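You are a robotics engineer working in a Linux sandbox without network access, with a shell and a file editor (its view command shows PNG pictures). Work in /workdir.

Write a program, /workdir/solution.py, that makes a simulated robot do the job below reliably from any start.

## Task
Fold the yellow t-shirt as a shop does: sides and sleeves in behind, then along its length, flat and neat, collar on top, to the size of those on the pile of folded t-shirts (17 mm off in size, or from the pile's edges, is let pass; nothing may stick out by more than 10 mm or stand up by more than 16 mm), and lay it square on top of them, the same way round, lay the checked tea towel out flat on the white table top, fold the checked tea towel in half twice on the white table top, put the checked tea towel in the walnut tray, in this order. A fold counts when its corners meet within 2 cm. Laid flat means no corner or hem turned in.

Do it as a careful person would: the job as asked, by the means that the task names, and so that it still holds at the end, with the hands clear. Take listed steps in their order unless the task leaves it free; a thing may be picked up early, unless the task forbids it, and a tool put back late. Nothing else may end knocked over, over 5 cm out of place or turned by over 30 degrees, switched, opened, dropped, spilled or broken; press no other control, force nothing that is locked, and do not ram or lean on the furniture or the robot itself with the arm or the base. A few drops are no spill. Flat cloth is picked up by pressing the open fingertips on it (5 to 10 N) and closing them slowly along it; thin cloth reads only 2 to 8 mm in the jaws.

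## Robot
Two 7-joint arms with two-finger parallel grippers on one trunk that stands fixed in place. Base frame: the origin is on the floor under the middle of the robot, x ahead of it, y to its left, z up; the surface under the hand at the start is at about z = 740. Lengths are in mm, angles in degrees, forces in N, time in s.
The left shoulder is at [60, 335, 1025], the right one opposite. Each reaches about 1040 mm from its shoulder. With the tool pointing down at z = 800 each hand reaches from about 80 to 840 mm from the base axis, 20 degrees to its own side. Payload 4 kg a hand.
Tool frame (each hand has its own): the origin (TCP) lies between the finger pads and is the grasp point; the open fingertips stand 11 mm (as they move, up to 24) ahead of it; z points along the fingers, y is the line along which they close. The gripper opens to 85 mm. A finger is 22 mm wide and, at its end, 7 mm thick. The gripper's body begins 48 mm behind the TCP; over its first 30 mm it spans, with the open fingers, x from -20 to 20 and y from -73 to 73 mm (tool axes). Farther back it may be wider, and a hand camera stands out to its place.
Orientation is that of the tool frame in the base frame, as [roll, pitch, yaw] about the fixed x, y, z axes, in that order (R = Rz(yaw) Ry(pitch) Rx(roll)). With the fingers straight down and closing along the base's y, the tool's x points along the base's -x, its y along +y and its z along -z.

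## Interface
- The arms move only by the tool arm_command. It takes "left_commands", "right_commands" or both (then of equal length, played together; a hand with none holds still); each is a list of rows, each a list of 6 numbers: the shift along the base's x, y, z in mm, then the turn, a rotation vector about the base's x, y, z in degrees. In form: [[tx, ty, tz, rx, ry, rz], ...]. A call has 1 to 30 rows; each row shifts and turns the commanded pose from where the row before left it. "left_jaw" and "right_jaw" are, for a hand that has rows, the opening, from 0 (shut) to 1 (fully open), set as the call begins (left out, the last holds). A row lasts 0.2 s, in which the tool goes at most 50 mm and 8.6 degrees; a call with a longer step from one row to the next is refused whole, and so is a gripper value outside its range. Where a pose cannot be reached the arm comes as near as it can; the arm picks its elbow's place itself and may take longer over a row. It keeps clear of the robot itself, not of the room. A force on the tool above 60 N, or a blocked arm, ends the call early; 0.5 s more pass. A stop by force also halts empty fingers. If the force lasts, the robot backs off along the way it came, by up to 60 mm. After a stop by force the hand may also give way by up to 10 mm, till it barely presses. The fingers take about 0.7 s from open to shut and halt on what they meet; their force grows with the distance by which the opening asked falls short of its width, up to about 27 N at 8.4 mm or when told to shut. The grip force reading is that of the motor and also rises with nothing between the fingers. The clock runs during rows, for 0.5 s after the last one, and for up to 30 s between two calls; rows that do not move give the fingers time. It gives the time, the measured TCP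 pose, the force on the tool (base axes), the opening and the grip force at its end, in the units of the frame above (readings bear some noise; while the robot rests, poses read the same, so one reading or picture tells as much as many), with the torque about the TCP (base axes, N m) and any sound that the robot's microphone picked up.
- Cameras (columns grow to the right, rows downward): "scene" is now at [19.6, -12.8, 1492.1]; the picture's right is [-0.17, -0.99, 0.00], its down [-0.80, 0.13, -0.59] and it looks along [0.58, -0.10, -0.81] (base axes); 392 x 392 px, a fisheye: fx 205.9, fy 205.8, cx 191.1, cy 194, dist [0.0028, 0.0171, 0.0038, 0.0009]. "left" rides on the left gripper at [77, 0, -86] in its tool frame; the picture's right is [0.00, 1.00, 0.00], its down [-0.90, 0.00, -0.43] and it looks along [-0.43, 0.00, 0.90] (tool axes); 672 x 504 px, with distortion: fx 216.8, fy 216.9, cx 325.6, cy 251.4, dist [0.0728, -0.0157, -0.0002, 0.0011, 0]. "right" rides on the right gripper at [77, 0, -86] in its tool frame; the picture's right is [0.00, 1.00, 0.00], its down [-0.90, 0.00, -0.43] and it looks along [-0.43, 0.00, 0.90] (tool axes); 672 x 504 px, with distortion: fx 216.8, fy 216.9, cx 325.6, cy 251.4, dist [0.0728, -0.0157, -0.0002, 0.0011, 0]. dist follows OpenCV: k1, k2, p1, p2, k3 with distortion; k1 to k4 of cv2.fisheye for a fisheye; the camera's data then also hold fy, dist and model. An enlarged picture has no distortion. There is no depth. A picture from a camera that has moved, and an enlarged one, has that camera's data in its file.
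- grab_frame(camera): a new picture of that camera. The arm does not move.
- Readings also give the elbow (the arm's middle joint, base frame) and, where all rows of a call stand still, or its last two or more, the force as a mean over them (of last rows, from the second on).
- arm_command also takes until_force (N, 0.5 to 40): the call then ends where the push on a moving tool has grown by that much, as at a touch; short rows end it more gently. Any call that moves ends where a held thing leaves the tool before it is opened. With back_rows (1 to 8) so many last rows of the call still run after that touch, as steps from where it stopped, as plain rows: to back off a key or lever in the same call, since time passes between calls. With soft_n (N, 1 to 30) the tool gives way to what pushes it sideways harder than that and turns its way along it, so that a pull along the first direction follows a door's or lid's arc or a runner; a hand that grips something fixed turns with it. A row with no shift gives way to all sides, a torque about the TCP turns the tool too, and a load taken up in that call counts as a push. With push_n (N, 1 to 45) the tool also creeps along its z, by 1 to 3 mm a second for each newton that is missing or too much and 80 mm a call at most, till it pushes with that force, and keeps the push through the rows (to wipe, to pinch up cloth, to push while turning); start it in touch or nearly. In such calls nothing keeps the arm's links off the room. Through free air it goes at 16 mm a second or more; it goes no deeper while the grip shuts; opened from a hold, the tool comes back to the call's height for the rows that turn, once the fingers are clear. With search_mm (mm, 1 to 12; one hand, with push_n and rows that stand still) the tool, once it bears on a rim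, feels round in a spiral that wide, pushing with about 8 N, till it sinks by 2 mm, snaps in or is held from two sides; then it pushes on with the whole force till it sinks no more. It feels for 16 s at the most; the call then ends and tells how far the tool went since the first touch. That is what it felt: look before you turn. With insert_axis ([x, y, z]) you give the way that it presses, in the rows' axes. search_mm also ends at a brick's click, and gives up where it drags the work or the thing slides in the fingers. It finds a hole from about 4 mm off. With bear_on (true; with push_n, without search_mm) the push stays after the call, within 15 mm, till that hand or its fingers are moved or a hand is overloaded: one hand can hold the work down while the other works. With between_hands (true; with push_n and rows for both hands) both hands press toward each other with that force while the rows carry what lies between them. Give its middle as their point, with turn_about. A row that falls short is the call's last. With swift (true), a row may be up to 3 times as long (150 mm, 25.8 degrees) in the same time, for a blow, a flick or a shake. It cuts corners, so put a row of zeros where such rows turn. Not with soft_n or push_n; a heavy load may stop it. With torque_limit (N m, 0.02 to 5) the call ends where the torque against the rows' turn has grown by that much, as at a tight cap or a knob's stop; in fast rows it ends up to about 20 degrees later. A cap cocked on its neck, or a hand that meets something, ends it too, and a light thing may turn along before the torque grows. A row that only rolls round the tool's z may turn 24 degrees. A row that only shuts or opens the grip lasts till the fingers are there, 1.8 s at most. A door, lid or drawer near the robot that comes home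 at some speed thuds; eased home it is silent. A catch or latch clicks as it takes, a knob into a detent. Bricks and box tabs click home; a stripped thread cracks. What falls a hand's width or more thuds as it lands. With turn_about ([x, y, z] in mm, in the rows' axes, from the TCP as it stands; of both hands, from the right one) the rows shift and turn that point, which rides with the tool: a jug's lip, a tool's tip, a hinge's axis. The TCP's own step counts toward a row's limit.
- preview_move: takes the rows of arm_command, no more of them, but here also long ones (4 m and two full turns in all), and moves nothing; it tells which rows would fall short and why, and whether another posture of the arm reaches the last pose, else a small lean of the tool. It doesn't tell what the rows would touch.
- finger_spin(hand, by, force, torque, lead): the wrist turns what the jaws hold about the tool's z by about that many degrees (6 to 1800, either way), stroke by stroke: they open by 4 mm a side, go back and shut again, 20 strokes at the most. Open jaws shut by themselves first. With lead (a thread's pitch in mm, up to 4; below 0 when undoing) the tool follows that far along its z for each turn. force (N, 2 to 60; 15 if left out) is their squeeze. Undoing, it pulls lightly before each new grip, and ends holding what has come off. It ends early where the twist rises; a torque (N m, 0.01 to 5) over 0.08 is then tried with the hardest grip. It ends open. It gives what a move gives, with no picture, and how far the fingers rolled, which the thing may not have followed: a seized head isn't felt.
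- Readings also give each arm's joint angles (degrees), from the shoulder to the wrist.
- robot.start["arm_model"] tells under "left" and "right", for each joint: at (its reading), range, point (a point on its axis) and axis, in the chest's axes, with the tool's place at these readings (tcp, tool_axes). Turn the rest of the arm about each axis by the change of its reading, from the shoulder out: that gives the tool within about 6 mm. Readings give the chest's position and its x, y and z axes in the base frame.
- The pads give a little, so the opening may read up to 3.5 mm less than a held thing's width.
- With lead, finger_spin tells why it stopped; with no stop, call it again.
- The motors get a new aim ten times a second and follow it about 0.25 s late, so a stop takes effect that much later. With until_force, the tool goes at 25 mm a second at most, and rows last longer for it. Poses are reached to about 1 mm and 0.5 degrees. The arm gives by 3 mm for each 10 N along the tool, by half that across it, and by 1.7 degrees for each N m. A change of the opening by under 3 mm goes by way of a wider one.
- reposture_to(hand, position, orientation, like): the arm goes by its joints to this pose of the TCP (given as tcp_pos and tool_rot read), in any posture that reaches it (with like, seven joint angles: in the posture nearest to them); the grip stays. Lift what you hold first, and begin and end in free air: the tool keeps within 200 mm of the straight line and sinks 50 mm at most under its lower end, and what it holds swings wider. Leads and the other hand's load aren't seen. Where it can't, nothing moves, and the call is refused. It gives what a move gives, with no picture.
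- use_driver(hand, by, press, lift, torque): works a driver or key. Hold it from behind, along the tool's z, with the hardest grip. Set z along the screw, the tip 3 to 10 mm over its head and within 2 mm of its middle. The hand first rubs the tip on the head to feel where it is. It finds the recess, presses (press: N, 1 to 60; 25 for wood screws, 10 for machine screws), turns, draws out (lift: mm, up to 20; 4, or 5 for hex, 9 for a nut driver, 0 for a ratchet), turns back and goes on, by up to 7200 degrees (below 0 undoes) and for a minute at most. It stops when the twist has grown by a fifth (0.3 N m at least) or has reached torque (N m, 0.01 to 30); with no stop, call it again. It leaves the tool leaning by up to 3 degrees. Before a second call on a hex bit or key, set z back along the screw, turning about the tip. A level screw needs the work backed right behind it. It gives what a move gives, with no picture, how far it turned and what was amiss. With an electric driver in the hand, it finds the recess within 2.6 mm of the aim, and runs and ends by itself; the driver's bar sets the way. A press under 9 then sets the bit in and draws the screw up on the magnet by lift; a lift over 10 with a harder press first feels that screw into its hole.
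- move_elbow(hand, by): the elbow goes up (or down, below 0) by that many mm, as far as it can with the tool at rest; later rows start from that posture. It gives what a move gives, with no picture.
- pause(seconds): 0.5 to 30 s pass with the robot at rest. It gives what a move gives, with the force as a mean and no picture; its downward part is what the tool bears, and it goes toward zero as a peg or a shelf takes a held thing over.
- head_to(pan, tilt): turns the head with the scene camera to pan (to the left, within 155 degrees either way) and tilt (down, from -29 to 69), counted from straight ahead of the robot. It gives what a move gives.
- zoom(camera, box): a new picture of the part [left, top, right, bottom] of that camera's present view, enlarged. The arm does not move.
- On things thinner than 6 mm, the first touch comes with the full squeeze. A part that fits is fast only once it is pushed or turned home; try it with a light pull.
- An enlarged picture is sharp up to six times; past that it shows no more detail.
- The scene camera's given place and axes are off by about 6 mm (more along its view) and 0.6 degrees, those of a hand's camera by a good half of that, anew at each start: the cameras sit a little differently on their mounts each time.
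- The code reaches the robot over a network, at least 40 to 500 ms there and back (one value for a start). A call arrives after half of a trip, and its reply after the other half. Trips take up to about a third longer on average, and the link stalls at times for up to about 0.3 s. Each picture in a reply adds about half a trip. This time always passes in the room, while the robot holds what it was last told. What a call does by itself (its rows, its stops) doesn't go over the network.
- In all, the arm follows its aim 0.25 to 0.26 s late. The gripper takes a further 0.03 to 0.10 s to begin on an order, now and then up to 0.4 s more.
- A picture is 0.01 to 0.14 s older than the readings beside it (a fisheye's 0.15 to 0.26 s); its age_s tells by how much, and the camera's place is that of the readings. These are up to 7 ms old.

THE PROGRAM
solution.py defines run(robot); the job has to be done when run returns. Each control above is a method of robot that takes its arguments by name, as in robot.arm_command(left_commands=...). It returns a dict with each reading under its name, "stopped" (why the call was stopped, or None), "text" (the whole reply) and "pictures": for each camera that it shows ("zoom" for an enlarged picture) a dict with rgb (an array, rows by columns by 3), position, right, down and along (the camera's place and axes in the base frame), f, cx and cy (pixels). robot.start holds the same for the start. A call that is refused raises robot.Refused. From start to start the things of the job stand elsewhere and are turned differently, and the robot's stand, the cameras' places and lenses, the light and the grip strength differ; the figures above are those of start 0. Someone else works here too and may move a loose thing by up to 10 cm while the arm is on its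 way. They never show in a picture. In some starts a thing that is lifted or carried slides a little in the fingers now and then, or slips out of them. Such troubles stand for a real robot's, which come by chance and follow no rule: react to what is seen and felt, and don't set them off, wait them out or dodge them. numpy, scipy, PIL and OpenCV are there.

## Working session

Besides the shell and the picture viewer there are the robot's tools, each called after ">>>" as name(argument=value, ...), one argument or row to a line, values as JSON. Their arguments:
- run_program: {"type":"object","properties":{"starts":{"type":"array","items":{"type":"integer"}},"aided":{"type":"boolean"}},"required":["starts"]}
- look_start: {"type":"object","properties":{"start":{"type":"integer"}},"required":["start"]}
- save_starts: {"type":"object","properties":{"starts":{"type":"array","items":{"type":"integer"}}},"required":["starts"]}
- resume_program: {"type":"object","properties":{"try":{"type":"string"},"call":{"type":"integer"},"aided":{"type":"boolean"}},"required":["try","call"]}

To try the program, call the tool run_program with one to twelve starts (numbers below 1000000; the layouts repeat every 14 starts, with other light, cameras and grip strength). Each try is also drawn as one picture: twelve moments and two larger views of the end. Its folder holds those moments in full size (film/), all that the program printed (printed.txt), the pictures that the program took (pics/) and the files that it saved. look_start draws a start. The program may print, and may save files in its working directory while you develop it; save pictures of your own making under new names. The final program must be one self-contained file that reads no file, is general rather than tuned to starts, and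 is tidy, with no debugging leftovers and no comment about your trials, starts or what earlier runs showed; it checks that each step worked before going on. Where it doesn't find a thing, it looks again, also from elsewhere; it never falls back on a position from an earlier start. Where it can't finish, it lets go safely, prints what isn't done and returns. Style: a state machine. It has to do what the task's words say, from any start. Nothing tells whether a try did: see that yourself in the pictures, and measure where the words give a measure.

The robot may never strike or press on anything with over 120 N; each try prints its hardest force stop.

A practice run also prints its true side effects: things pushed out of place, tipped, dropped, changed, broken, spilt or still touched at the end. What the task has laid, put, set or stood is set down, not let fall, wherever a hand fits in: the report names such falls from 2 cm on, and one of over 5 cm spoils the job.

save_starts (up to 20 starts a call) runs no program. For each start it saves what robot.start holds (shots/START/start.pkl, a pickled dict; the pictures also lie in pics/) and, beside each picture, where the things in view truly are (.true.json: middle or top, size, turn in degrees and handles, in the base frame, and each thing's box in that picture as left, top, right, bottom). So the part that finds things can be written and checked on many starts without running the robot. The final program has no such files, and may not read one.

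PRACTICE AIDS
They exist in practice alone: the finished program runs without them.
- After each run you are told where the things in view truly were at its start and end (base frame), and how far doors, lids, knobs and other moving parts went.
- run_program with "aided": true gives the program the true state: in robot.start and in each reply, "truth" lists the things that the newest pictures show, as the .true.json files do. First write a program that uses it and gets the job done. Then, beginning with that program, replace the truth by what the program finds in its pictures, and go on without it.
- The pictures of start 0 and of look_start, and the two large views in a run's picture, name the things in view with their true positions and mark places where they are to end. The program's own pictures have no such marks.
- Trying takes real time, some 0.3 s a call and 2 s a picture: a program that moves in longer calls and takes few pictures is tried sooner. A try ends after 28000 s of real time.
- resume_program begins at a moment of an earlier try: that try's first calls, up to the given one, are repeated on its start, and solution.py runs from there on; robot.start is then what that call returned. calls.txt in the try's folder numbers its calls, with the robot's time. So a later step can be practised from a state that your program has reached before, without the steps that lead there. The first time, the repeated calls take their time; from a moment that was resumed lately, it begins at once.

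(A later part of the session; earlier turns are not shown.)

```bash
cd /workdir && cat dev/e3.py dev/off.py dev/fake3.py mont.py; ls runs | tail -30; ls runs/$(ls runs | tail -1)
```

```text
def towel_step(B, t):
    L = norm(t.sides); q = t.corner_like; q2 = np.roll(q, -1)
    whole = np.exp(-(np.min(abs(L[:, None] - TOWEL_SIZE), axis=1) / 18) ** 2)
    score = np.where((L > 185) & (np.maximum(q, q2) > 0.45), t.hem_like * (q + q2 + 0.2 + 0.5 * whole), 0)
    log('TOWEL area', rnd(t.area / TOWEL_SIZE.prod(), 2), 'L', rnd(L), 'q', rnd(q, 2), 'hem', rnd(t.hem_like, 2), 'score', rnd(score, 2))
    hang = lambda span: 415 if span < 260 else 330 if span < 340 else 215
    if score.max() > 0.45:
        i = score.argmax(); d = unit(t.sides[i]); n = left_of(d)
        ins = [22 if x > 0.45 else 45 for x in (q[i], q2[i])]
        grips = [(t.corners[i] + ins[0] * d + 15 * n, heading(n)), (t.corners[i] + t.sides[i] - ins[1] * d + 15 * n, heading(n))]
        log('ACT edge', i); return tried(B.lift_and_lay, grips, hang, n[0] < 0)
    tips = [i for i in range(len(L)) if t.turns[i] > 35]
    def grip(i):
        c = t.border[norm(t.border - t.corners[i]).argmin()]; n = t.inward(c); return (c + 20 * n, heading(n))
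    i, j = max(itertools.combinations(tips, 2), key=lambda p: norm(t.corners[p[0]] - t.corners[p[1]]) + 120 * (q[p[0]] + q[p[1]]))
    if norm(t.corners[i] - t.corners[j]) > 320:
        log('ACT pair', i, j); return tried(B.lift_and_lay, [grip(i), grip(j)], hang, False)
    i = max(tips, key=lambda i: q[i] + norm(t.corners[i] - t.centre) / 300 + t.turns[i] / 400)
    log('ACT one', i); return tried(B.trail_out, *grip(i), 460)

def exp(robot):
    s = start_number(); A, B = setup(robot)
    if s >= 14:
        for k in range(7):
            t = Towel(*B.look('towel'))
            if t.area > 0.95 * TOWEL_SIZE.prod() and (t.corner_like > 0.5).sum() == 4: break
            towel_step(B, t)
        B.top(t.centre)
        rng = np.random.default_rng(s)
        while time.time() - robot.t0 < 1300:
            t = Towel(*B.look('towel')); good = [i for i in range(len(t.corners)) if t.corner_like[i] > 0.5]
            log('Q', rnd(t.corner_like, 2))
            if len(good) < 3: towel_step(B, t); continue
            good = sorted(rng.permutation(good)[:2]); spec = []; tracks = []
            opening = int(rng.choice([28, 44])); press = int(rng.choice([5, 9])); rel = rng.choice(['plain', 'iron'])
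            for i in good:
                a, b = unit(t.sides[i]), -unit(t.sides[i - 1])
                if rng.random() < 0.5: a, b = b, a
                kind = rng.choice(['across', 'edge', 'edge', 'edgein']); tilt = rng.choice([0, 32]); ins = rng.choice([11, 18])
                p = t.corners[i] + ins * a + (ins if kind != 'edgein' else opening / 2 + 8) * b; n = unit(a + b) if kind == 'across' else a
                tracks.append([pose(p, 2, heading(n), tilt * n), pose(p + 25 * unit(a + b), 70, heading(n), tilt * n), pose(p, 3, heading(n), tilt * n)]); spec.append((str(kind), int(tilt), int(ins), rnd(t.corners[i]), n))
            try:
                plan = A.choose(tracks, 0.1); sp = {h: min(spec, key=lambda x: norm(np.array(x[3]) - plan[h][0][:2])) for h in plan}
                try: A.pinch(as_path(plan)[0], opening, press=press)
                except Setback as e: log('SETBACK', e)
                w0 = {h: A.width(h) for h in plan}
                try: A.move(*as_path(plan, 1, 2), rest=2)
                except Setback as e: log('SETBACK', e)
                for h in plan: log('STUDY', sp[h][:3], 'lean', rnd(norm(plan[h][0][4:])), 'open', opening, 'press', press, rel, 'w', w0[h], A.width(h), 'view', B.k + 1, 'at', sp[h][3])
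                A.move(*as_path(plan, 2, step=25))
                if rel == 'iron':
                    A.move({h: A.at[h] for h in plan}, rest=2, push_n=3); A.move(jaws=dict.fromkeys(plan, opening), rest=1, push_n=3)
                    A.move({h: raised(A.at[h], 80) for h in plan})
                else: A.let_go(plan, away={h: -18 * sp[h][4] for h in plan})
            except Setback as e: log('SETBACK', e); A.let_go(HANDS)
        B.look('towel'); return
    y0 = B.zone.origin[1]; tb = B.cloth_borders['towel']; c = (tb.min(0) + tb.max(0)) / 2 - [12, 0]
    if tb[:, 1].min() < y0 + 200: tried(B.shift_heap, c, np.array([490, c[1] + y0 + 235 - tb[:, 1].min()]))
    def grips(sh, a):
        out = []
        for sign in (1, -1):
            p = sh.extreme(ray(sign * a)); n = sh.inward(p); out.append((p + 22 * n, heading(n) if s % 2 else 0))
        return out
    sh = Cloth(*B.look('shirt')); g = grips(sh, 120)
    if g[1][0][1] > y0 - 20:
        tried(B.draw, g[1][0], np.array([700, y0 - 100])); sh = Cloth(*B.look('shirt'))
    tried(B.lift_and_lay, grips(sh, 120), lambda span: 380, False, 44)
    sh = Cloth(*B.look('shirt'), 8); tried(B.lift_and_lay, grips(sh, 65), lambda span: 350, True, 36)
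    sh = Cloth(*B.look('shirt'), 8); tried(B.lift_and_lay, grips(sh, 135), lambda span: 395, False, 32)
    sh = Cloth(*B.look('shirt'), 6); B.top(sh.centre)
    a, b = sh.extreme(ray(135)), sh.extreme(ray(-135)); F = Frame((a + b) / 2, heading(a - b) - 90)
    tilt = (30, 50) if s not in (5, 6) else (0, 35)
    for sign in (1, -1):
        sh = Cloth(*B.look('shirt'), 6); loc = F.local(sh.border); L = loc[:, 0].max()
        hem = F.world(F.local(sh.extreme(F.axes.T @ [-1, sign])) + [26, -13 * sign])
        tip = sh.extreme(F.axes.T @ [0.3, sign]); tip = tip + 22 * sh.inward(tip)
        tried(B.fold, [hem, tip], Frame(F.world([0, 90 * sign]), F.angle - 90 * sign), 10, tilt=tilt)
    sh = Cloth(*B.look('shirt'), 8); B.top(sh.centre); A.withdraw()
    loc = F.local(sh.border); L = loc[:, 0].max(); log('LENGTH', L)
    tried(B.fold, [F.world([L - 35, 72]), F.world([L - 35, -72])], Frame(F.world([L - 222, 0]), F.angle + 180), 14, opening=44, tilt=tilt)
    sh = Cloth(*B.look('shirt'), 12); B.top(sh.centre, 180); A.withdraw()
import sys, glob, json, pickle, re, os
sys.path.insert(0, '/workdir')
exec(compile(''.join(open(f).read() for f in sorted(glob.glob('/workdir/src/*.py'))), 'SRC', 'exec'))
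from mont import mont
def loadpic(f):
    d = json.load(open(f[:-4] + '.json'))
    d = {k: (np.array(v) if isinstance(v, list) else v) for k, v in d.items()}
    d['rgb'] = cv2.imread(f)[:, :, ::-1].copy(); return d
class A0: table_z = 740.0
def offeye(d, corr=None):
    e = Eye.__new__(Eye); e.arms = A0(); e.correction = np.zeros(6) if corr is None else corr; e.grey = None; e.wide = d; return e
def bgr(view, g=150): return np.clip(view.rgb[:, :, ::-1] * g, 0, 255).astype(np.uint8).copy()
def poly(im, view, pts, c=(0, 255, 0), closed=True, t=1):
    cv2.polylines(im, [np.round(view.pixel(np.asarray(pts)) * 8).astype(np.int32)], closed, c, t, cv2.LINE_AA, 3)
def dot(im, view, p, c=(255, 0, 0), txt=None, r=3):
    q = tuple(int(round(v)) for v in view.pixel(np.asarray(p))); cv2.circle(im, q, r, c, -1)
    if txt: cv2.putText(im, txt, (q[0] + 4, q[1] - 4), 0, 0.5, c, 1, cv2.LINE_AA)
def label(im, t, row=0):
    cv2.putText(im, t, (3, 14 + 16 * row), 0, 0.5, (0, 0, 0), 3); cv2.putText(im, t, (3, 14 + 16 * row), 0, 0.5, (0, 255, 0), 1); return im
np.set_printoptions(precision=1, suppress=True, linewidth=200)
def loadview(f):
    d = pickle.load(open(f, 'rb')); rgb = d['rgb'].astype(np.float32)
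    v = TopView(d['high'] - (np.array(rgb.shape[:2]) - 0.5) * d['mm'], d['high'], d['mm'], d.get('height', 0), d['camera']); v.paint(rgb)
    return v, Box(d['table'][0], 0, d['table'][1]), d['truth']
# scripted-shape dry run: checks planning feasibility per layout
import sys, os, cv2, numpy as np
sys.path.insert(0, '/workdir/dev'); from fake import Fake
YC = {0:-40,1:-40,2:110,3:-90,4:-190,5:-40,6:-90,7:10,8:-90,9:-40,10:-190,11:110,12:-90,13:110}
PILE = {0:(603,-457,28),1:(478,-412,4),2:(585,-280,14),3:(492,-458,4),4:(535,-590,15),5:(581,-371,-2),6:(523,-525,-13),7:(511,-268,-2),8:(495,-508,2),9:(579,-348,13),10:(557,-553,22),11:(475,-215,2),12:(488,-487,3),13:(573,-301,3)}
def load(n):
    d = f'/tmp/fake_start{n}'; os.system(f'rm -rf {d}; mkdir {d}'); os.chdir(d)
    g = {'__name__': 'sol'}; exec(compile(open('/workdir/solution.py').read(), '/workdir/solution.py', 'exec'), g)
    D = g['DevBench']; D.held = D.hung = D.top = lambda *a: None
    def setup(robot):
        A = g['Arms'](robot)
        for h in g['HANDS']: A.reset_posture(h)
        B = D(A); B.table = g['Box']((699, YC[n % 14]), 0, (690, 1190)); p = PILE[n % 14]; B.pile = g['Box'](p[:2], p[2] + 90, (229, 189)); B.choose_zone()
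        B.cloth_borders = {'towel': np.array([[500., 700]])}; return A, B
    g['setup'] = setup
    fw = g['Arms'].first_workable
    def first(s, plans):
        plan = fw(s, plans); print('  plan cost %.0f' % min(c for c, _ in plans), {h[0]: [np.round(t[i]).astype(int).tolist() for i in (0,)] + [np.round(s.within_reach(h, t[-1])).astype(int).tolist()] for h, t in plan.items()}); return plan
    g['Arms'].first_workable = first
    lg = g['log']; g['log'] = lambda *a: (print(*a) if a[0] in ('SETBACK', 'VARIANT') or 'Traceback' in str(a[0]) else None, lg(*a))
    return g
def synth(g, pts):
    v = g['TopView'](pts.min(0) - 40, pts.max(0) + 40, 1.0, 0, np.array([20, 0, 750.])); m = np.zeros(v.shape, np.uint8)
    cv2.fillPoly(m, [v.pixel(pts).astype(np.int32)], 1); v.paint(np.ones(v.shape + (3,), np.float32)); return v, m > 0
if __name__ == '__main__':
  for n in map(int, sys.argv[1:]):
    g = load(n); k = [0]
    half = np.array([(0,151),(262,157),(250,198),(342,243),(395,130),(428,62),(435,50),(421,0)], float); T = np.vstack([half, half[-2::-1] * [1, -1]])
    def look(B, name):
        y0 = B.zone.origin[1]; i = k[0]; k[0] += 1; Fr = g['Frame']
        if i == 0: return synth(g, np.array([[600, y0 + 100], [700, y0 - 110], [800, y0 + 100.]]))
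        if i == 1: return synth(g, Fr((860, y0), 180).world(np.clip(T, [70, -300], 500)))
        F = Fr((835, y0 if i == 2 else 70), 180); sg = -1 if y0 < 70 else 1
        S = [T, np.clip(T, [0, -300], [500, 94]) * [1, sg], np.clip(T, [0, -94], [500, 94]), np.clip(T, [206, -94], [500, 94])][min(3, i - 2)]
        return synth(g, F.world(S))
    pp = g['Bench'].push_pile
    def push(B, goal): pp(B, goal); B.pile = g['Box'](goal.origin, goal.angle, B.pile.size)
    g['DevBench'].push_pile = push; g['see_pile'] = lambda B: B.pile; g['side_view'] = lambda *a: 0
    g['DevBench'].look = look; f = Fake(n); g['run'](f); print(n, 'sim', f.t)
import sys,cv2,numpy as np
def mont(files,out,cols=3,h=None,label=True):
    ims=[cv2.imread(f) if isinstance(f,str) else f for f in files]
    H=h or max(i.shape[0] for i in ims)
    ims=[cv2.resize(i,(int(i.shape[1]*H/i.shape[0]),H),interpolation=cv2.INTER_AREA if i.shape[0]>H else cv2.INTER_CUBIC) for i in ims]
    if label:
        for f,i in zip(files,ims):
            if isinstance(f,str):
                p=f.split('/'); t=(p[1][:16]+' ' if len(p)>2 else '')+p[-1][:-4]
                cv2.putText(i,t,(3,14),0,0.45,(0,0,0),3); cv2.putText(i,t,(3,14),0,0.45,(0,255,0),1)
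    rows=[np.hstack(ims[i:i+cols]) for i in range(0,len(ims),cols)]
    W=max(r.shape[1] for r in rows)
    cv2.imwrite(out,np.vstack([np.pad(r,((0,0),(0,W-r.shape[1]),(0,0))) for r in rows]))
if __name__=='__main__':
    mont(sys.argv[3:],'viz/m.jpg',int(sys.argv[1]),int(sys.argv[2]) or None)
006_start0
006_start1
006_start10
006_start11
006_start12
006_start13
006_start2
006_start3
006_start4
006_start5
006_start6
006_start7
007_start0
007_start1
007_start4
008_start12
008_start3
008_start6
009_start0
009_start1
009_start10
009_start11
009_start2
009_start3
009_start4
009_start5
009_start6
009_start7
009_start8
009_start9
c004_scene.json
c004_scene.png
c006_scene.json
c006_scene.png
c007_scene.json
c007_scene.png
c009_scene.json
c009_scene.png
c010_scene.json
c010_scene.png
c012_scene.json
c012_scene.png
c013_scene.json
c013_scene.png
c014_scene.json
c014_scene.png
c015_scene.json
c015_scene.png
c016_scene.json
c016_scene.png
c025_scene.json
c025_scene.png
c026_scene.json
c026_scene.png
c027_scene.json
c027_scene.png
c028_scene.json
c028_scene.png
c029_scene.json
c029_scene.png
c030_scene.json
c030_scene.png
c031_scene.json
c031_scene.png
c041_scene.json
c041_scene.png
c042_scene.json
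c042_scene.png
c043_scene.json
c043_scene.png
c051_scene.json
c051_scene.png
c057_scene.json
c057_scene.png
c058_scene.json
c058_scene.png
c059_scene.json
c059_scene.png
c060_scene.json
c060_scene.png
c061_scene.json
c061_scene.png
c073_scene.json
c073_scene.png
c079_scene.json
c079_scene.png
c080_scene.json
c080_scene.png
c081_scene.json
c081_scene.png
c082_scene.json
c082_scene.png
c083_scene.json
c083_scene.png
c095_scene.json
c095_scene.png
c101_scene.json
c101_scene.png
c102_scene.json
c102_scene.png
c103_scene.json
c103_scene.png
c104_scene.json
c104_scene.png
c105_scene.json
c105_scene.png
c114_scene.json
c114_scene.png
c119_scene.json
c119_scene.png
c120_scene.json
c120_scene.png
c121_scene.json
c121_scene.png
c128_scene.json
c128_scene.png
c129_scene.json
c129_scene.png
c140_scene.json
c140_scene.png
c145_scene.json
c145_scene.png
c146_scene.json
c146_scene.png
c147_scene.json
c147_scene.png
c148_scene.json
c148_scene.png
c149_scene.json
c149_scene.png
c151_right.json
c151_right.png
c154_left.json
c154_left.png
c162_scene.json
c162_scene.png
c163_scene.json
c163_scene.png
c164_scene.json
c164_scene.png
c165_scene.json
c165_scene.png
c166_scene.json
c166_scene.png
calls.txt
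film
film.png
log.txt
pics
printed.txt
solution.py
v01_shirt.pkl
v01_shirt_31.jpg
v02_shirt.pkl
v02_shirt_43.jpg
v03_hang_51.jpg
v04_shirt.pkl
v04_shirt_61.jpg
v05_hang_73.jpg
v06_shirt.pkl
v06_shirt_83.jpg
v07_held_95.jpg
v08_shirt.pkl
v08_shirt_105.jpg
v09_held_114.jpg
v10_shirt.pkl
v10_shirt_121.jpg
v11_held_140.jpg
v12_shirt.pkl
v12_shirt_149.jpg
v13_top_151.jpg
v14_side_154.jpg
v15_shirt.pkl
v15_shirt_166.jpg
```

```bash
cd /workdir && python3 mont.py 6 300 $(for s in 1 2 7 10; do ls runs/009_start$s/v06*.jpg runs/009_start$s/v10*.jpg runs/009_start$s/v11*.jpg runs/009_start$s/v12*.jpg runs/009_start$s/v13*.jpg runs/009_start$s/v14*.jpg; done) && grep -h "T yellow" runs/009_start1/log.txt | tail -12
```

```text
   T yellow {'own_corners': [[803, -140, 747], [807, 133, 745], [585, 129, 756], [656, -192, 741]], 'neck': [536, -28, 754], 'lies_open': 0.65, 'top_z': 778, 'corners': [[581, 173, 746], [616, -207, 746], [848, -152, 747], [834, 122, 756]], 'centre': [710, -22, 748]}
   T yellow {'own_corners': [[826, -121, 851], [816, 102, 830], [760, 165, 1084], [738, -146, 1099]], 'neck': [720, 0, 1152], 'lies_open': 0.19, 'top_z': 1194, 'corners': [[737, 162, 1087], [747, -197, 1090], [776, -196, 1089], [759, 167, 1096]], 'centre': [769, -14, 1046]}
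   T yellow {'own_corners': [[792, -164, 745], [797, 132, 742], [508, 206, 741], [500, -173, 741]], 'neck': [387, -2, 742], 'lies_open': 0.88, 'top_z': 764, 'corners': [[438, 163, 749], [415, -148, 755], [794, -174, 744], [797, 132, 742]], 'centre': [578, -12, 745]}
   T yellow {'own_corners': [[792, -162, 745], [785, -93, 856], [453, -41, 778], [498, -171, 741]], 'neck': [382, -64, 808], 'lies_open': 0.3, 'top_z': 918, 'corners': [[414, -144, 752], [794, -171, 743], [798, -97, 750], [374, -44, 758]], 'centre': [570, -98, 810]}
   T yellow {'own_corners': [[798, -93, 745], [804, 87, 741], [466, 43, 741], [483, -156, 747]], 'neck': [390, 68, 743], 'lies_open': 0.74, 'top_z': 762, 'corners': [[467, -140, 750], [801, -103, 745], [803, 152, 751], [406, 175, 748]], 'centre': [580, 37, 745]}
   T yellow {'own_corners': [[812, 129, 876], [806, 80, 742], [466, 41, 741], [482, 97, 785]], 'neck': [389, 153, 831], 'lies_open': 0.28, 'top_z': 931, 'corners': [[448, 54, 744], [806, 80, 742], [804, 152, 779], [403, 185, 745]], 'centre': [583, 136, 816]}
   T yellow {'own_corners': [[807, 20, 742], [804, 78, 742], [466, 38, 741], [481, 92, 745]], 'neck': [390, 73, 742], 'lies_open': 0.52, 'top_z': 767, 'corners': [[392, -11, 742], [799, -31, 753], [809, 143, 742], [405, 173, 746]], 'centre': [582, 68, 748]}
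   T yellow {'own_corners': [[420, -25, 772], [538, 0, 778], [461, -18, 811], [465, 2, 816]], 'neck': [453, 13, 764], 'lies_open': 0.11, 'top_z': 987, 'corners': [[366, 40, 789], [390, -48, 837], [559, -48, 798], [556, 46, 775]], 'centre': [470, -3, 874]}
   T yellow {'own_corners': [[426, -101, 789], [567, -91, 789], [475, -125, 787], [487, -122, 794]], 'neck': [468, -81, 784], 'lies_open': 0.31, 'top_z': 816, 'corners': [[365, -112, 796], [417, -291, 794], [597, -275, 794], [596, -81, 792]], 'centre': [493, -187, 793]}
   T yellow {'own_corners': [[426, -101, 789], [567, -91, 789], [475, -125, 787], [487, -122, 794]], 'neck': [468, -81, 784], 'lies_open': 0.31, 'top_z': 816, 'corners': [[365, -112, 796], [417, -291, 794], [597, -275, 794], [596, -81, 792]], 'centre': [493, -187, 793]}
   T yellow {'own_corners': [[426, -101, 789], [567, -91, 789], [475, -125, 787], [487, -122, 794]], 'neck': [468, -81, 784], 'lies_open': 0.31, 'top_z': 816, 'corners': [[365, -112, 796], [417, -291, 794], [597, -275, 794], [596, -81, 792]], 'centre': [493, -187, 793]}
   T yellow {'own_corners': [[421, -326, 789], [563, -319, 789], [469, -352, 787], [482, -348, 794]], 'neck': [463, -307, 784], 'lies_open': 0.31, 'top_z': 815, 'corners': [[359, -335, 796], [406, -516, 793], [589, -505, 793], [591, -309, 792]], 'centre': [486, -414, 793]}
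```

View /workdir/viz/m.jpg

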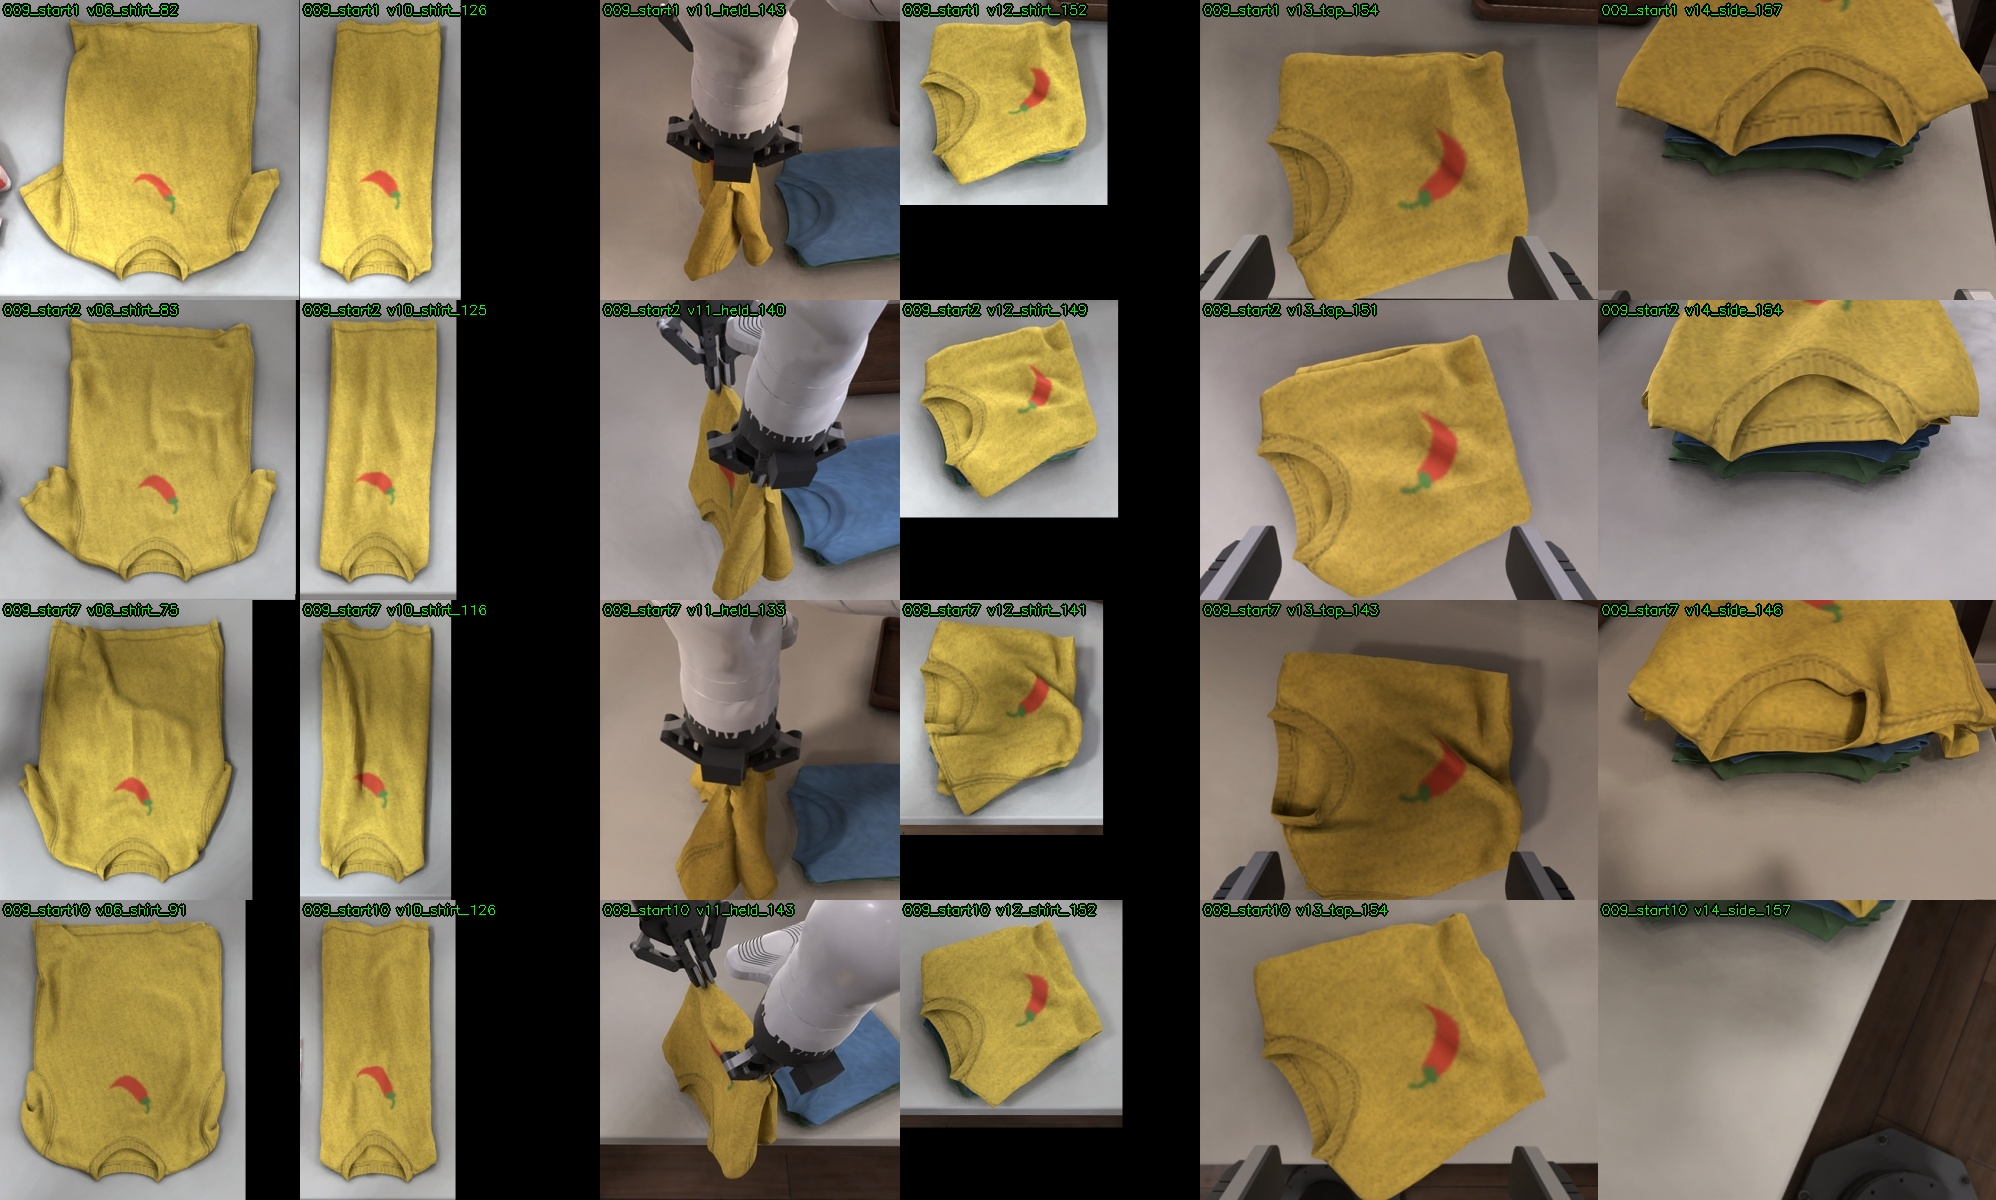

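View /workdir/runs/009_start1/film.png

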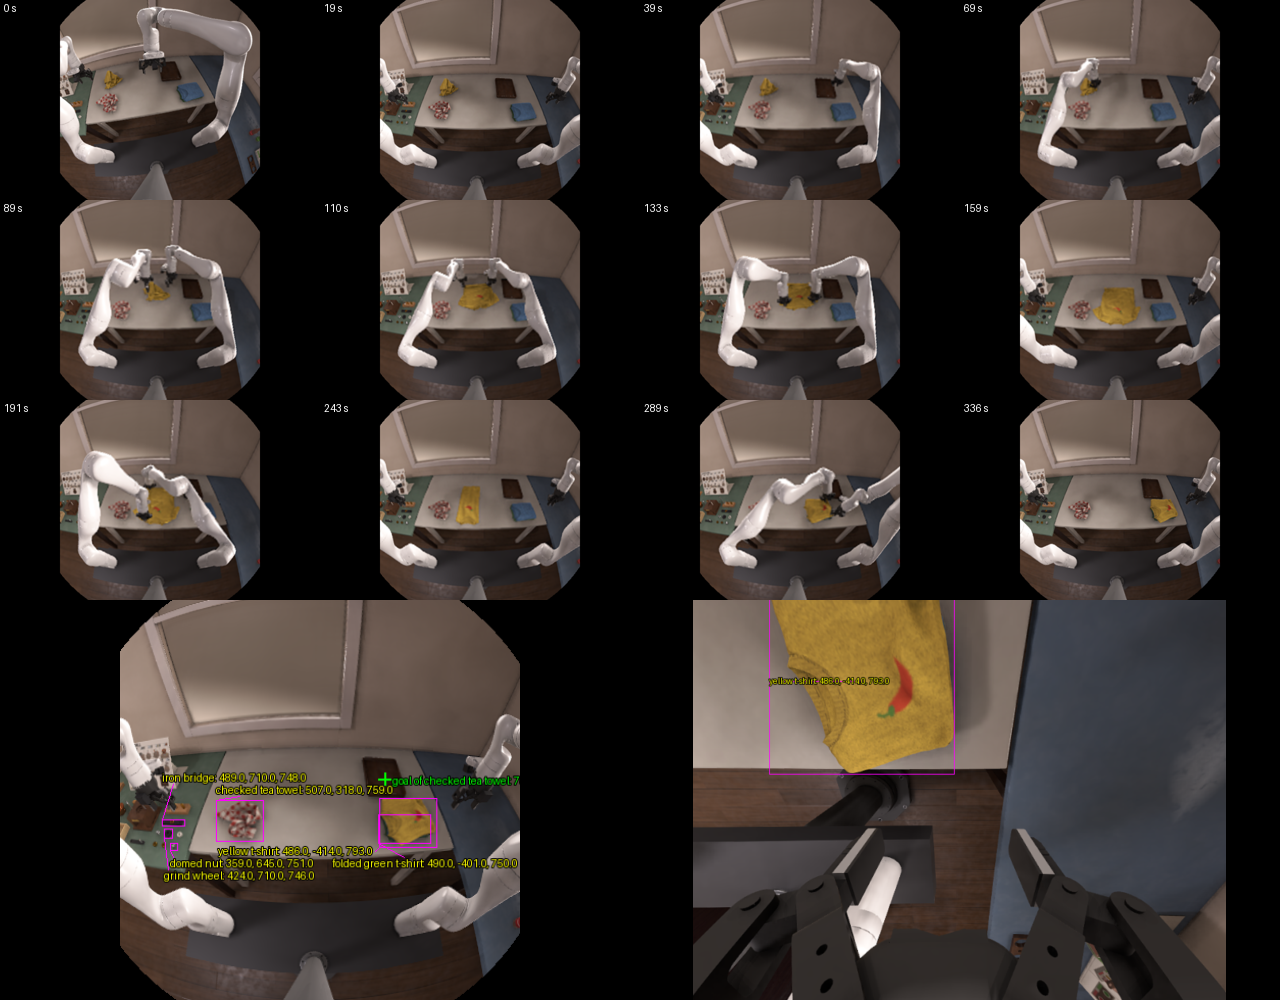

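```bash
cd /workdir && ls -d runs/*start{15,17,21,25,26,29,31} && for d in runs/*start{15,17,21,25,26,29,31}; do echo $d $(ls $d/v*jpg 2>/dev/null | wc -l); done; grep -h "STUDY" runs/*/log.txt | cut -c1-150 | head -40; grep -h "^ZONE" runs/009*/log.txt runs/006_start1[23]/log.txt
```

```text
runs/004_start15
runs/004_start17
runs/004_start21
runs/004_start25
runs/004_start26
runs/004_start29
runs/004_start31
runs/005_start15
runs/005_start17
runs/005_start21
runs/005_start25
runs/005_start26
runs/004_start15 0
runs/005_start15 33
runs/004_start17 0
runs/005_start17 33
runs/004_start21 0
runs/005_start21 16
runs/004_start25 0
runs/005_start25 29
runs/004_start26 0
runs/005_start26 27
runs/004_start29 0
runs/004_start31 0
STUDY ('edge', 0, 18) lean 0 open 44 press 9 plain w 2.9 2.9 view 19 at [417, 168]
STUDY ('edgein', 32, 11) lean 11 open 44 press 9 plain w 6.5 6.4 view 19 at [697, -206]
STUDY ('across', 32, 18) lean 32 open 44 press 5 plain w 2.6 2.6 view 17 at [420, 103]
STUDY ('edgein', 32, 18) lean 32 open 44 press 5 plain w 10.6 10.3 view 17 at [411, -105]
STUDY ('edgein', 0, 11) lean 0 open 44 press 5 plain w 2.7 2.7 view 23 at [619, 230]
STUDY ('edgein', 0, 11) lean 0 open 44 press 5 plain w 2.4 2.4 view 23 at [362, -168]
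ZONE [695, 0] table [695, -41] [690, 1190] pile [601, -455] 119.4 [224, 182] tray [645, -80] 111.4 [270, 193]
ZONE [697, 0] table [697, -39] [690, 1190] pile [478, -411] 94.8 [222, 182] tray [787, -297] 176.8 [268, 196]
ZONE [695, -55] table [695, -188] [690, 1192] pile [555, -550] 113.1 [224, 181] tray [556, -193] 7.6 [268, 196]
ZONE [695, 170] table [695, 111] [690, 1194] pile [475, -214] 93.7 [222, 183] tray [738, -218] 90.2 [271, 192]
ZONE [697, 125] table [697, 110] [690, 1192] pile [585, -279] 104.6 [223, 183] tray [691, 42] 19.6 [269, 197]
ZONE [697, 0] table [697, -88] [690, 1192] pile [492, -455] 94.9 [222, 182] tray [767, -448] 2.1 [268, 194]
ZONE [697, -55] table [697, -190] [690, 1192] pile [539, -578] 105.2 [226, 183] tray [726, -250] 28.5 [269, 195]
ZONE [697, 10] table [697, -40] [690, 1192] pile [581, -370] 88.7 [222, 183] tray [579, -39] 111.4 [271, 194]
ZONE [697, 0] table [697, -87] [690, 1190] pile [523, -522] 77.8 [221, 183] tray [736, -183] 23.0 [268, 193]
ZONE [697, 115] table [697, 8] [690, 1192] pile [511, -269] 88.8 [223, 183] tray [787, -357] 75.9 [274, 193]
ZONE [697, 0] table [697, -89] [690, 1190] pile [496, -505] 92.8 [223, 182] tray [760, -307] 77.4 [273, 194]
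ZONE [697, 55] table [697, -38] [690, 1192] pile [579, -346] 104.7 [222, 182] tray [683, -14] 107.4 [271, 193]
ZONE [697, 0] table [697, -89] [690, 1186] pile [489, -485] 94.7 [223, 182] tray [754, -424] 80.2 [269, 193]
ZONE [697, 85] table [697, 108] [690, 1184] pile [573, -301] 93.9 [222, 182] tray [649, 109] 145.0 [240, 188]
```

```bash
cd /workdir && python3 mont.py 8 240 $(for s in 15 17 21 25 26; do ls runs/005_start$s/v*towel*.jpg | head -8; done); for s in 15 17 21 25 26; do grep -h "^ACT\|^SPAN\|SETBACK" runs/005_start$s/log.txt | head -14 | tr '\n' ';'; echo; done
```

```text
ACT one 0;ACT pair 0 4;SPAN 471;ACT edge 0;SPAN 352;ACT edge 1;SETBACK the left hand is empty;ACT edge 3;SPAN 332;ACT edge 0;SPAN 335;ACT edge 1;SPAN 380;ACT edge 0;
ACT one 8;ACT pair 0 8;SPAN 376;ACT pair 0 7;SPAN 455;ACT pair 0 2;SPAN 448;ACT pair 0 2;SPAN 480;ACT pair 2 11;SPAN 458;ACT pair 0 3;SPAN 458;ACT pair 0 6;
ACT one 7;ACT one 4;ACT pair 0 6;SPAN 508;ACT edge 0;SPAN 151;ACT edge 17;SPAN 236;ACT edge 7;SETBACK the right hand is empty;ACT edge 5;SPAN 210;ACT edge 2;SPAN 349;
ACT one 6;ACT pair 0 9;SETBACK the left hand is empty;ACT pair 0 4;SETBACK the left hand is empty;ACT pair 0 5;SPAN 501;ACT edge 5;SPAN 235;ACT pair 0 3;SPAN 487;ACT edge 9;SPAN 140;ACT edge 4;
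ACT one 8;ACT pair 0 7;SPAN 437;ACT edge 7;SETBACK the left hand is empty;ACT edge 4;SPAN 194;ACT edge 4;SPAN 365;ACT edge 1;SPAN 199;ACT edge 5;SPAN 150;ACT edge 4;
```

View /workdir/viz/m.jpg

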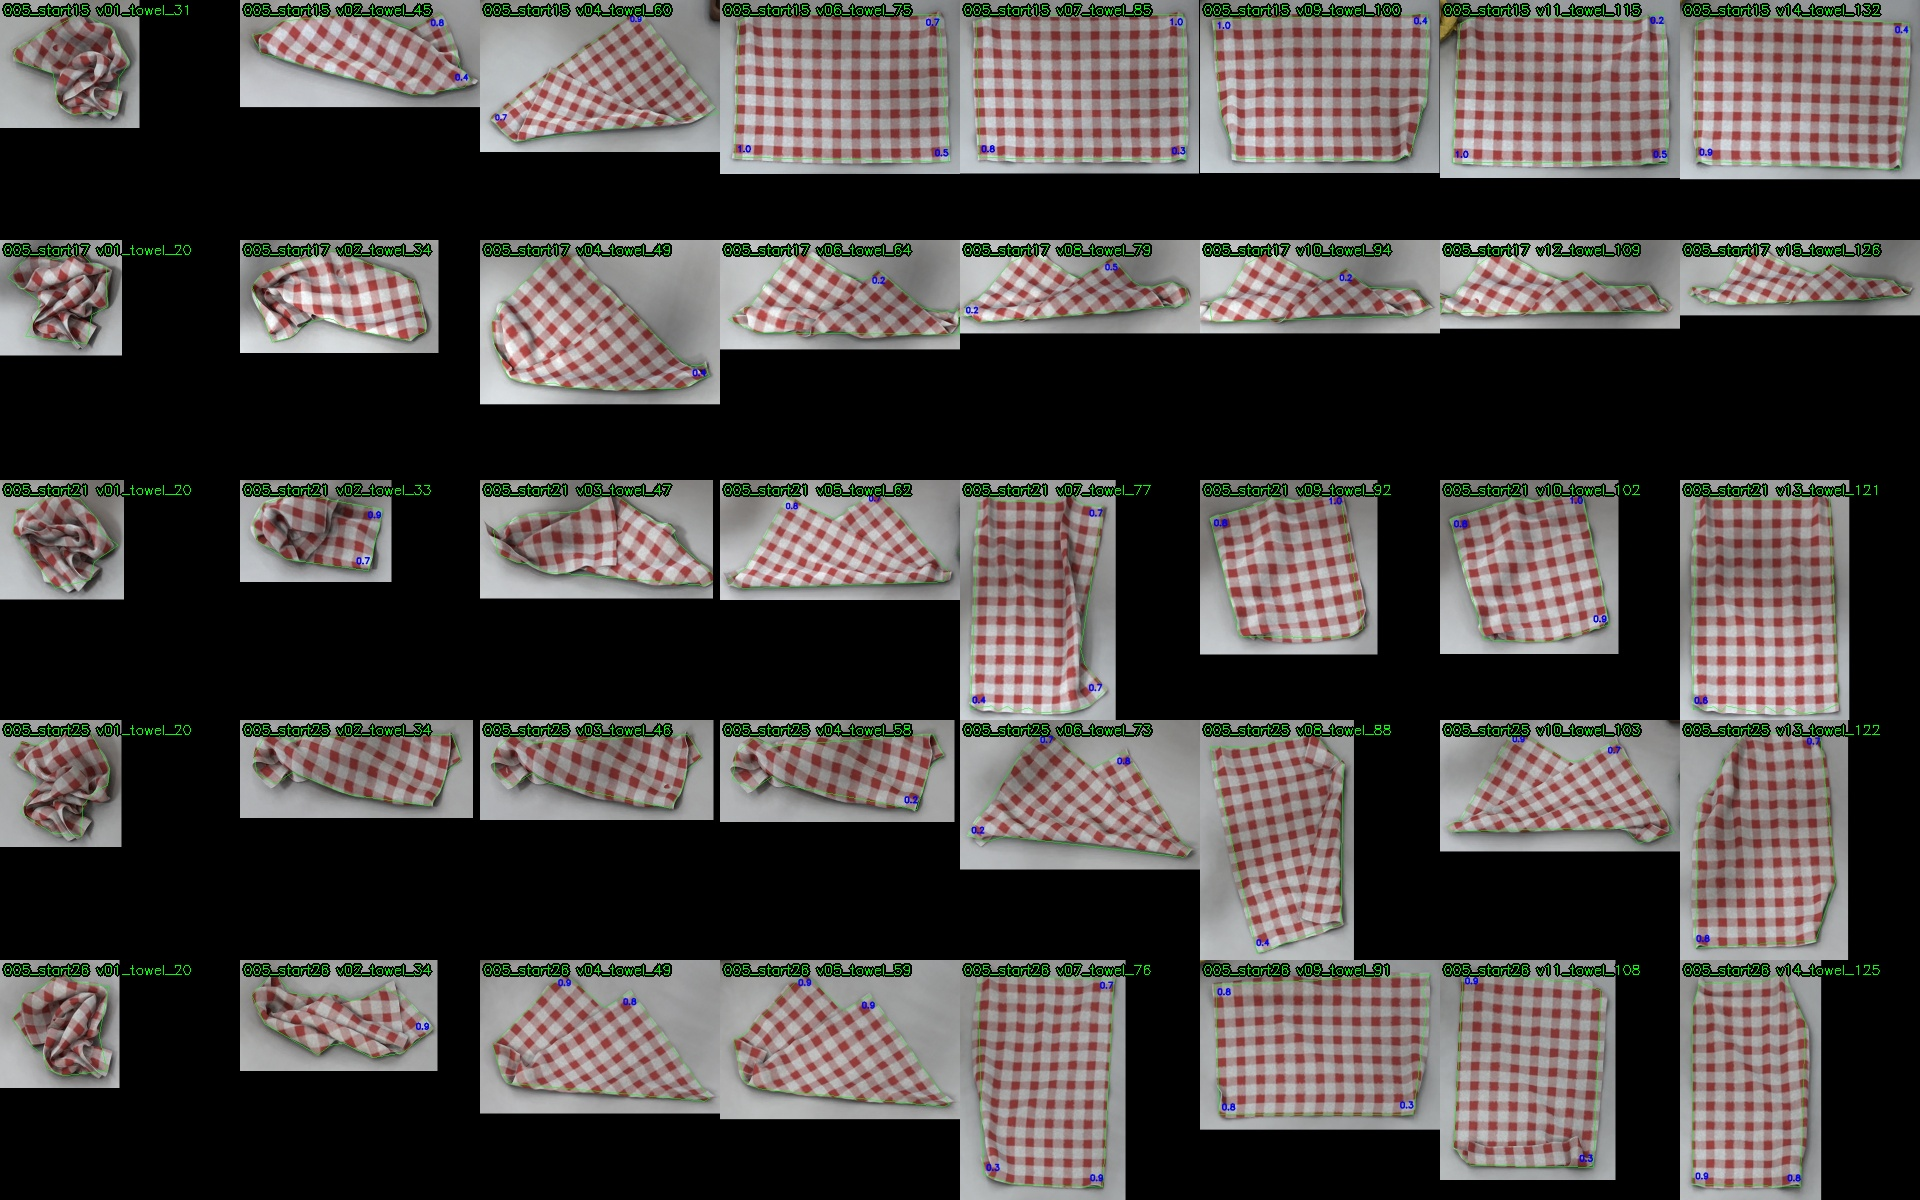

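```bash
cd /workdir && ls runs/005_start15/v* | tr '\n' ' '; python3 mont.py 3 640 runs/005_start15/v06*.jpg runs/005_start15/v11*.jpg runs/005_start15/v14*.jpg $(ls runs/005_start15/v*top*.jpg | head -1) runs/005_start26/v09*.jpg runs/005_start21/v13*.jpg; grep -h "T check" runs/005_start15/log.txt | cut -c1-170 | sed -n '6,16p'
```

```text
runs/005_start15/v01_towel.pkl runs/005_start15/v01_towel_31.jpg runs/005_start15/v02_towel.pkl runs/005_start15/v02_towel_45.jpg runs/005_start15/v03_hang_52.jpg runs/005_start15/v04_towel.pkl runs/005_start15/v04_towel_60.jpg runs/005_start15/v05_hang_67.jpg runs/005_start15/v06_towel.pkl runs/005_start15/v06_towel_75.jpg runs/005_start15/v07_towel.pkl runs/005_start15/v07_towel_85.jpg runs/005_start15/v08_hang_92.jpg runs/005_start15/v09_towel.pkl runs/005_start15/v09_towel_100.jpg runs/005_start15/v10_hang_107.jpg runs/005_start15/v11_towel.pkl runs/005_start15/v11_towel_115.jpg runs/005_start15/v12_hang_122.jpg runs/005_start15/v13_top_128.jpg runs/005_start15/v14_towel.pkl runs/005_start15/v14_towel_132.jpg runs/005_start15/v15_hang_139.jpg runs/005_start15/v16_towel.pkl runs/005_start15/v16_towel_147.jpg runs/005_start15/v17_hang_154.jpg runs/005_start15/v18_towel.pkl runs/005_start15/v18_towel_162.jpg runs/005_start15/v19_towel.pkl runs/005_start15/v19_towel_174.jpg runs/005_start15/v20_hang_181.jpg runs/005_start15/v21_towel.pkl runs/005_start15/v21_towel_189.jpg runs/005_start15/v22_hang_196.jpg runs/005_start15/v23_towel.pkl runs/005_start15/v23_towel_204.jpg runs/005_start15/v24_hang_211.jpg runs/005_start15/v25_towel.pkl runs/005_start15/v25_towel_219.jpg runs/005_start15/v26_hang_226.jpg runs/005_start15/v27_towel.pkl runs/005_start15/v27_towel_234.jpg runs/005_start15/v28_hang_241.jpg runs/005_start15/v29_towel.pkl runs/005_start15/v29_towel_249.jpg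 runs/005_start15/v30_hang_256.jpg runs/005_start15/v31_towel.pkl runs/005_start15/v31_towel_264.jpg runs/005_start15/v32_hang_271.jpg runs/005_start15/v33_towel.pkl runs/005_start15/v33_towel_279.jpg    T checke {'own_corners': [[668, -206, 741], [374, -222, 741], [379, 215, 744], [640, 202, 741]], 'lies_open': 0.98, 'top_z': 754, 'corners': [[379, 215, 744], [374, -2
   T checke {'own_corners': [[667, -216, 741], [374, -220, 741], [374, 198, 742], [636, 201, 741]], 'lies_open': 0.97, 'top_z': 754, 'corners': [[374, 198, 742], [374, -2
   T checke {'own_corners': [[770, -213, 884], [736, -170, 1091], [739, 165, 1096], [747, 191, 893]], 'lies_open': 0.19, 'top_z': 1136, 'corners': [[747, 191, 893], [751,
   T checke {'own_corners': [[703, -221, 741], [427, -167, 741], [419, 147, 741], [695, 212, 741]], 'lies_open': 0.95, 'top_z': 763, 'corners': [[410, 172, 750], [414, -1
   T checke {'own_corners': [[578, -180, 981], [524, -181, 752], [529, 197, 752], [553, 174, 976]], 'lies_open': 0.18, 'top_z': 1012, 'corners': [[526, 203, 885], [513, -
   T checke {'own_corners': [[779, -209, 741], [495, -216, 741], [494, 215, 742], [767, 190, 741]], 'lies_open': 0.97, 'top_z': 753, 'corners': [[494, 215, 742], [495, -2
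   T checke {'own_corners': [[784, -202, 745], [739, -191, 1005], [734, 193, 998], [750, 206, 781]], 'lies_open': 0.19, 'top_z': 1017, 'corners': [[730, 192, 1010], [736,
   T checke {'own_corners': [[694, -221, 742], [405, -203, 742], [414, 210, 742], [691, 194, 741]], 'lies_open': 0.99, 'top_z': 753, 'corners': [[405, -203, 742], [694, -
   T checke {'own_corners': [[694, -221, 742], [405, -203, 742], [414, 210, 742], [691, 194, 741]], 'lies_open': 0.99, 'top_z': 753, 'corners': [[405, -203, 742], [694, -
   T checke {'own_corners': [[749, -207, 873], [747, -146, 1078], [734, 161, 1097], [739, 183, 914]], 'lies_open': 0.17, 'top_z': 1139, 'corners': [[746, 197, 913], [738,
   T checke {'own_corners': [[703, -231, 742], [443, -149, 741], [413, 195, 742], [689, 184, 741]], 'lies_open': 0.95, 'top_z': 758, 'corners': [[413, 195, 742], [416, -1
```

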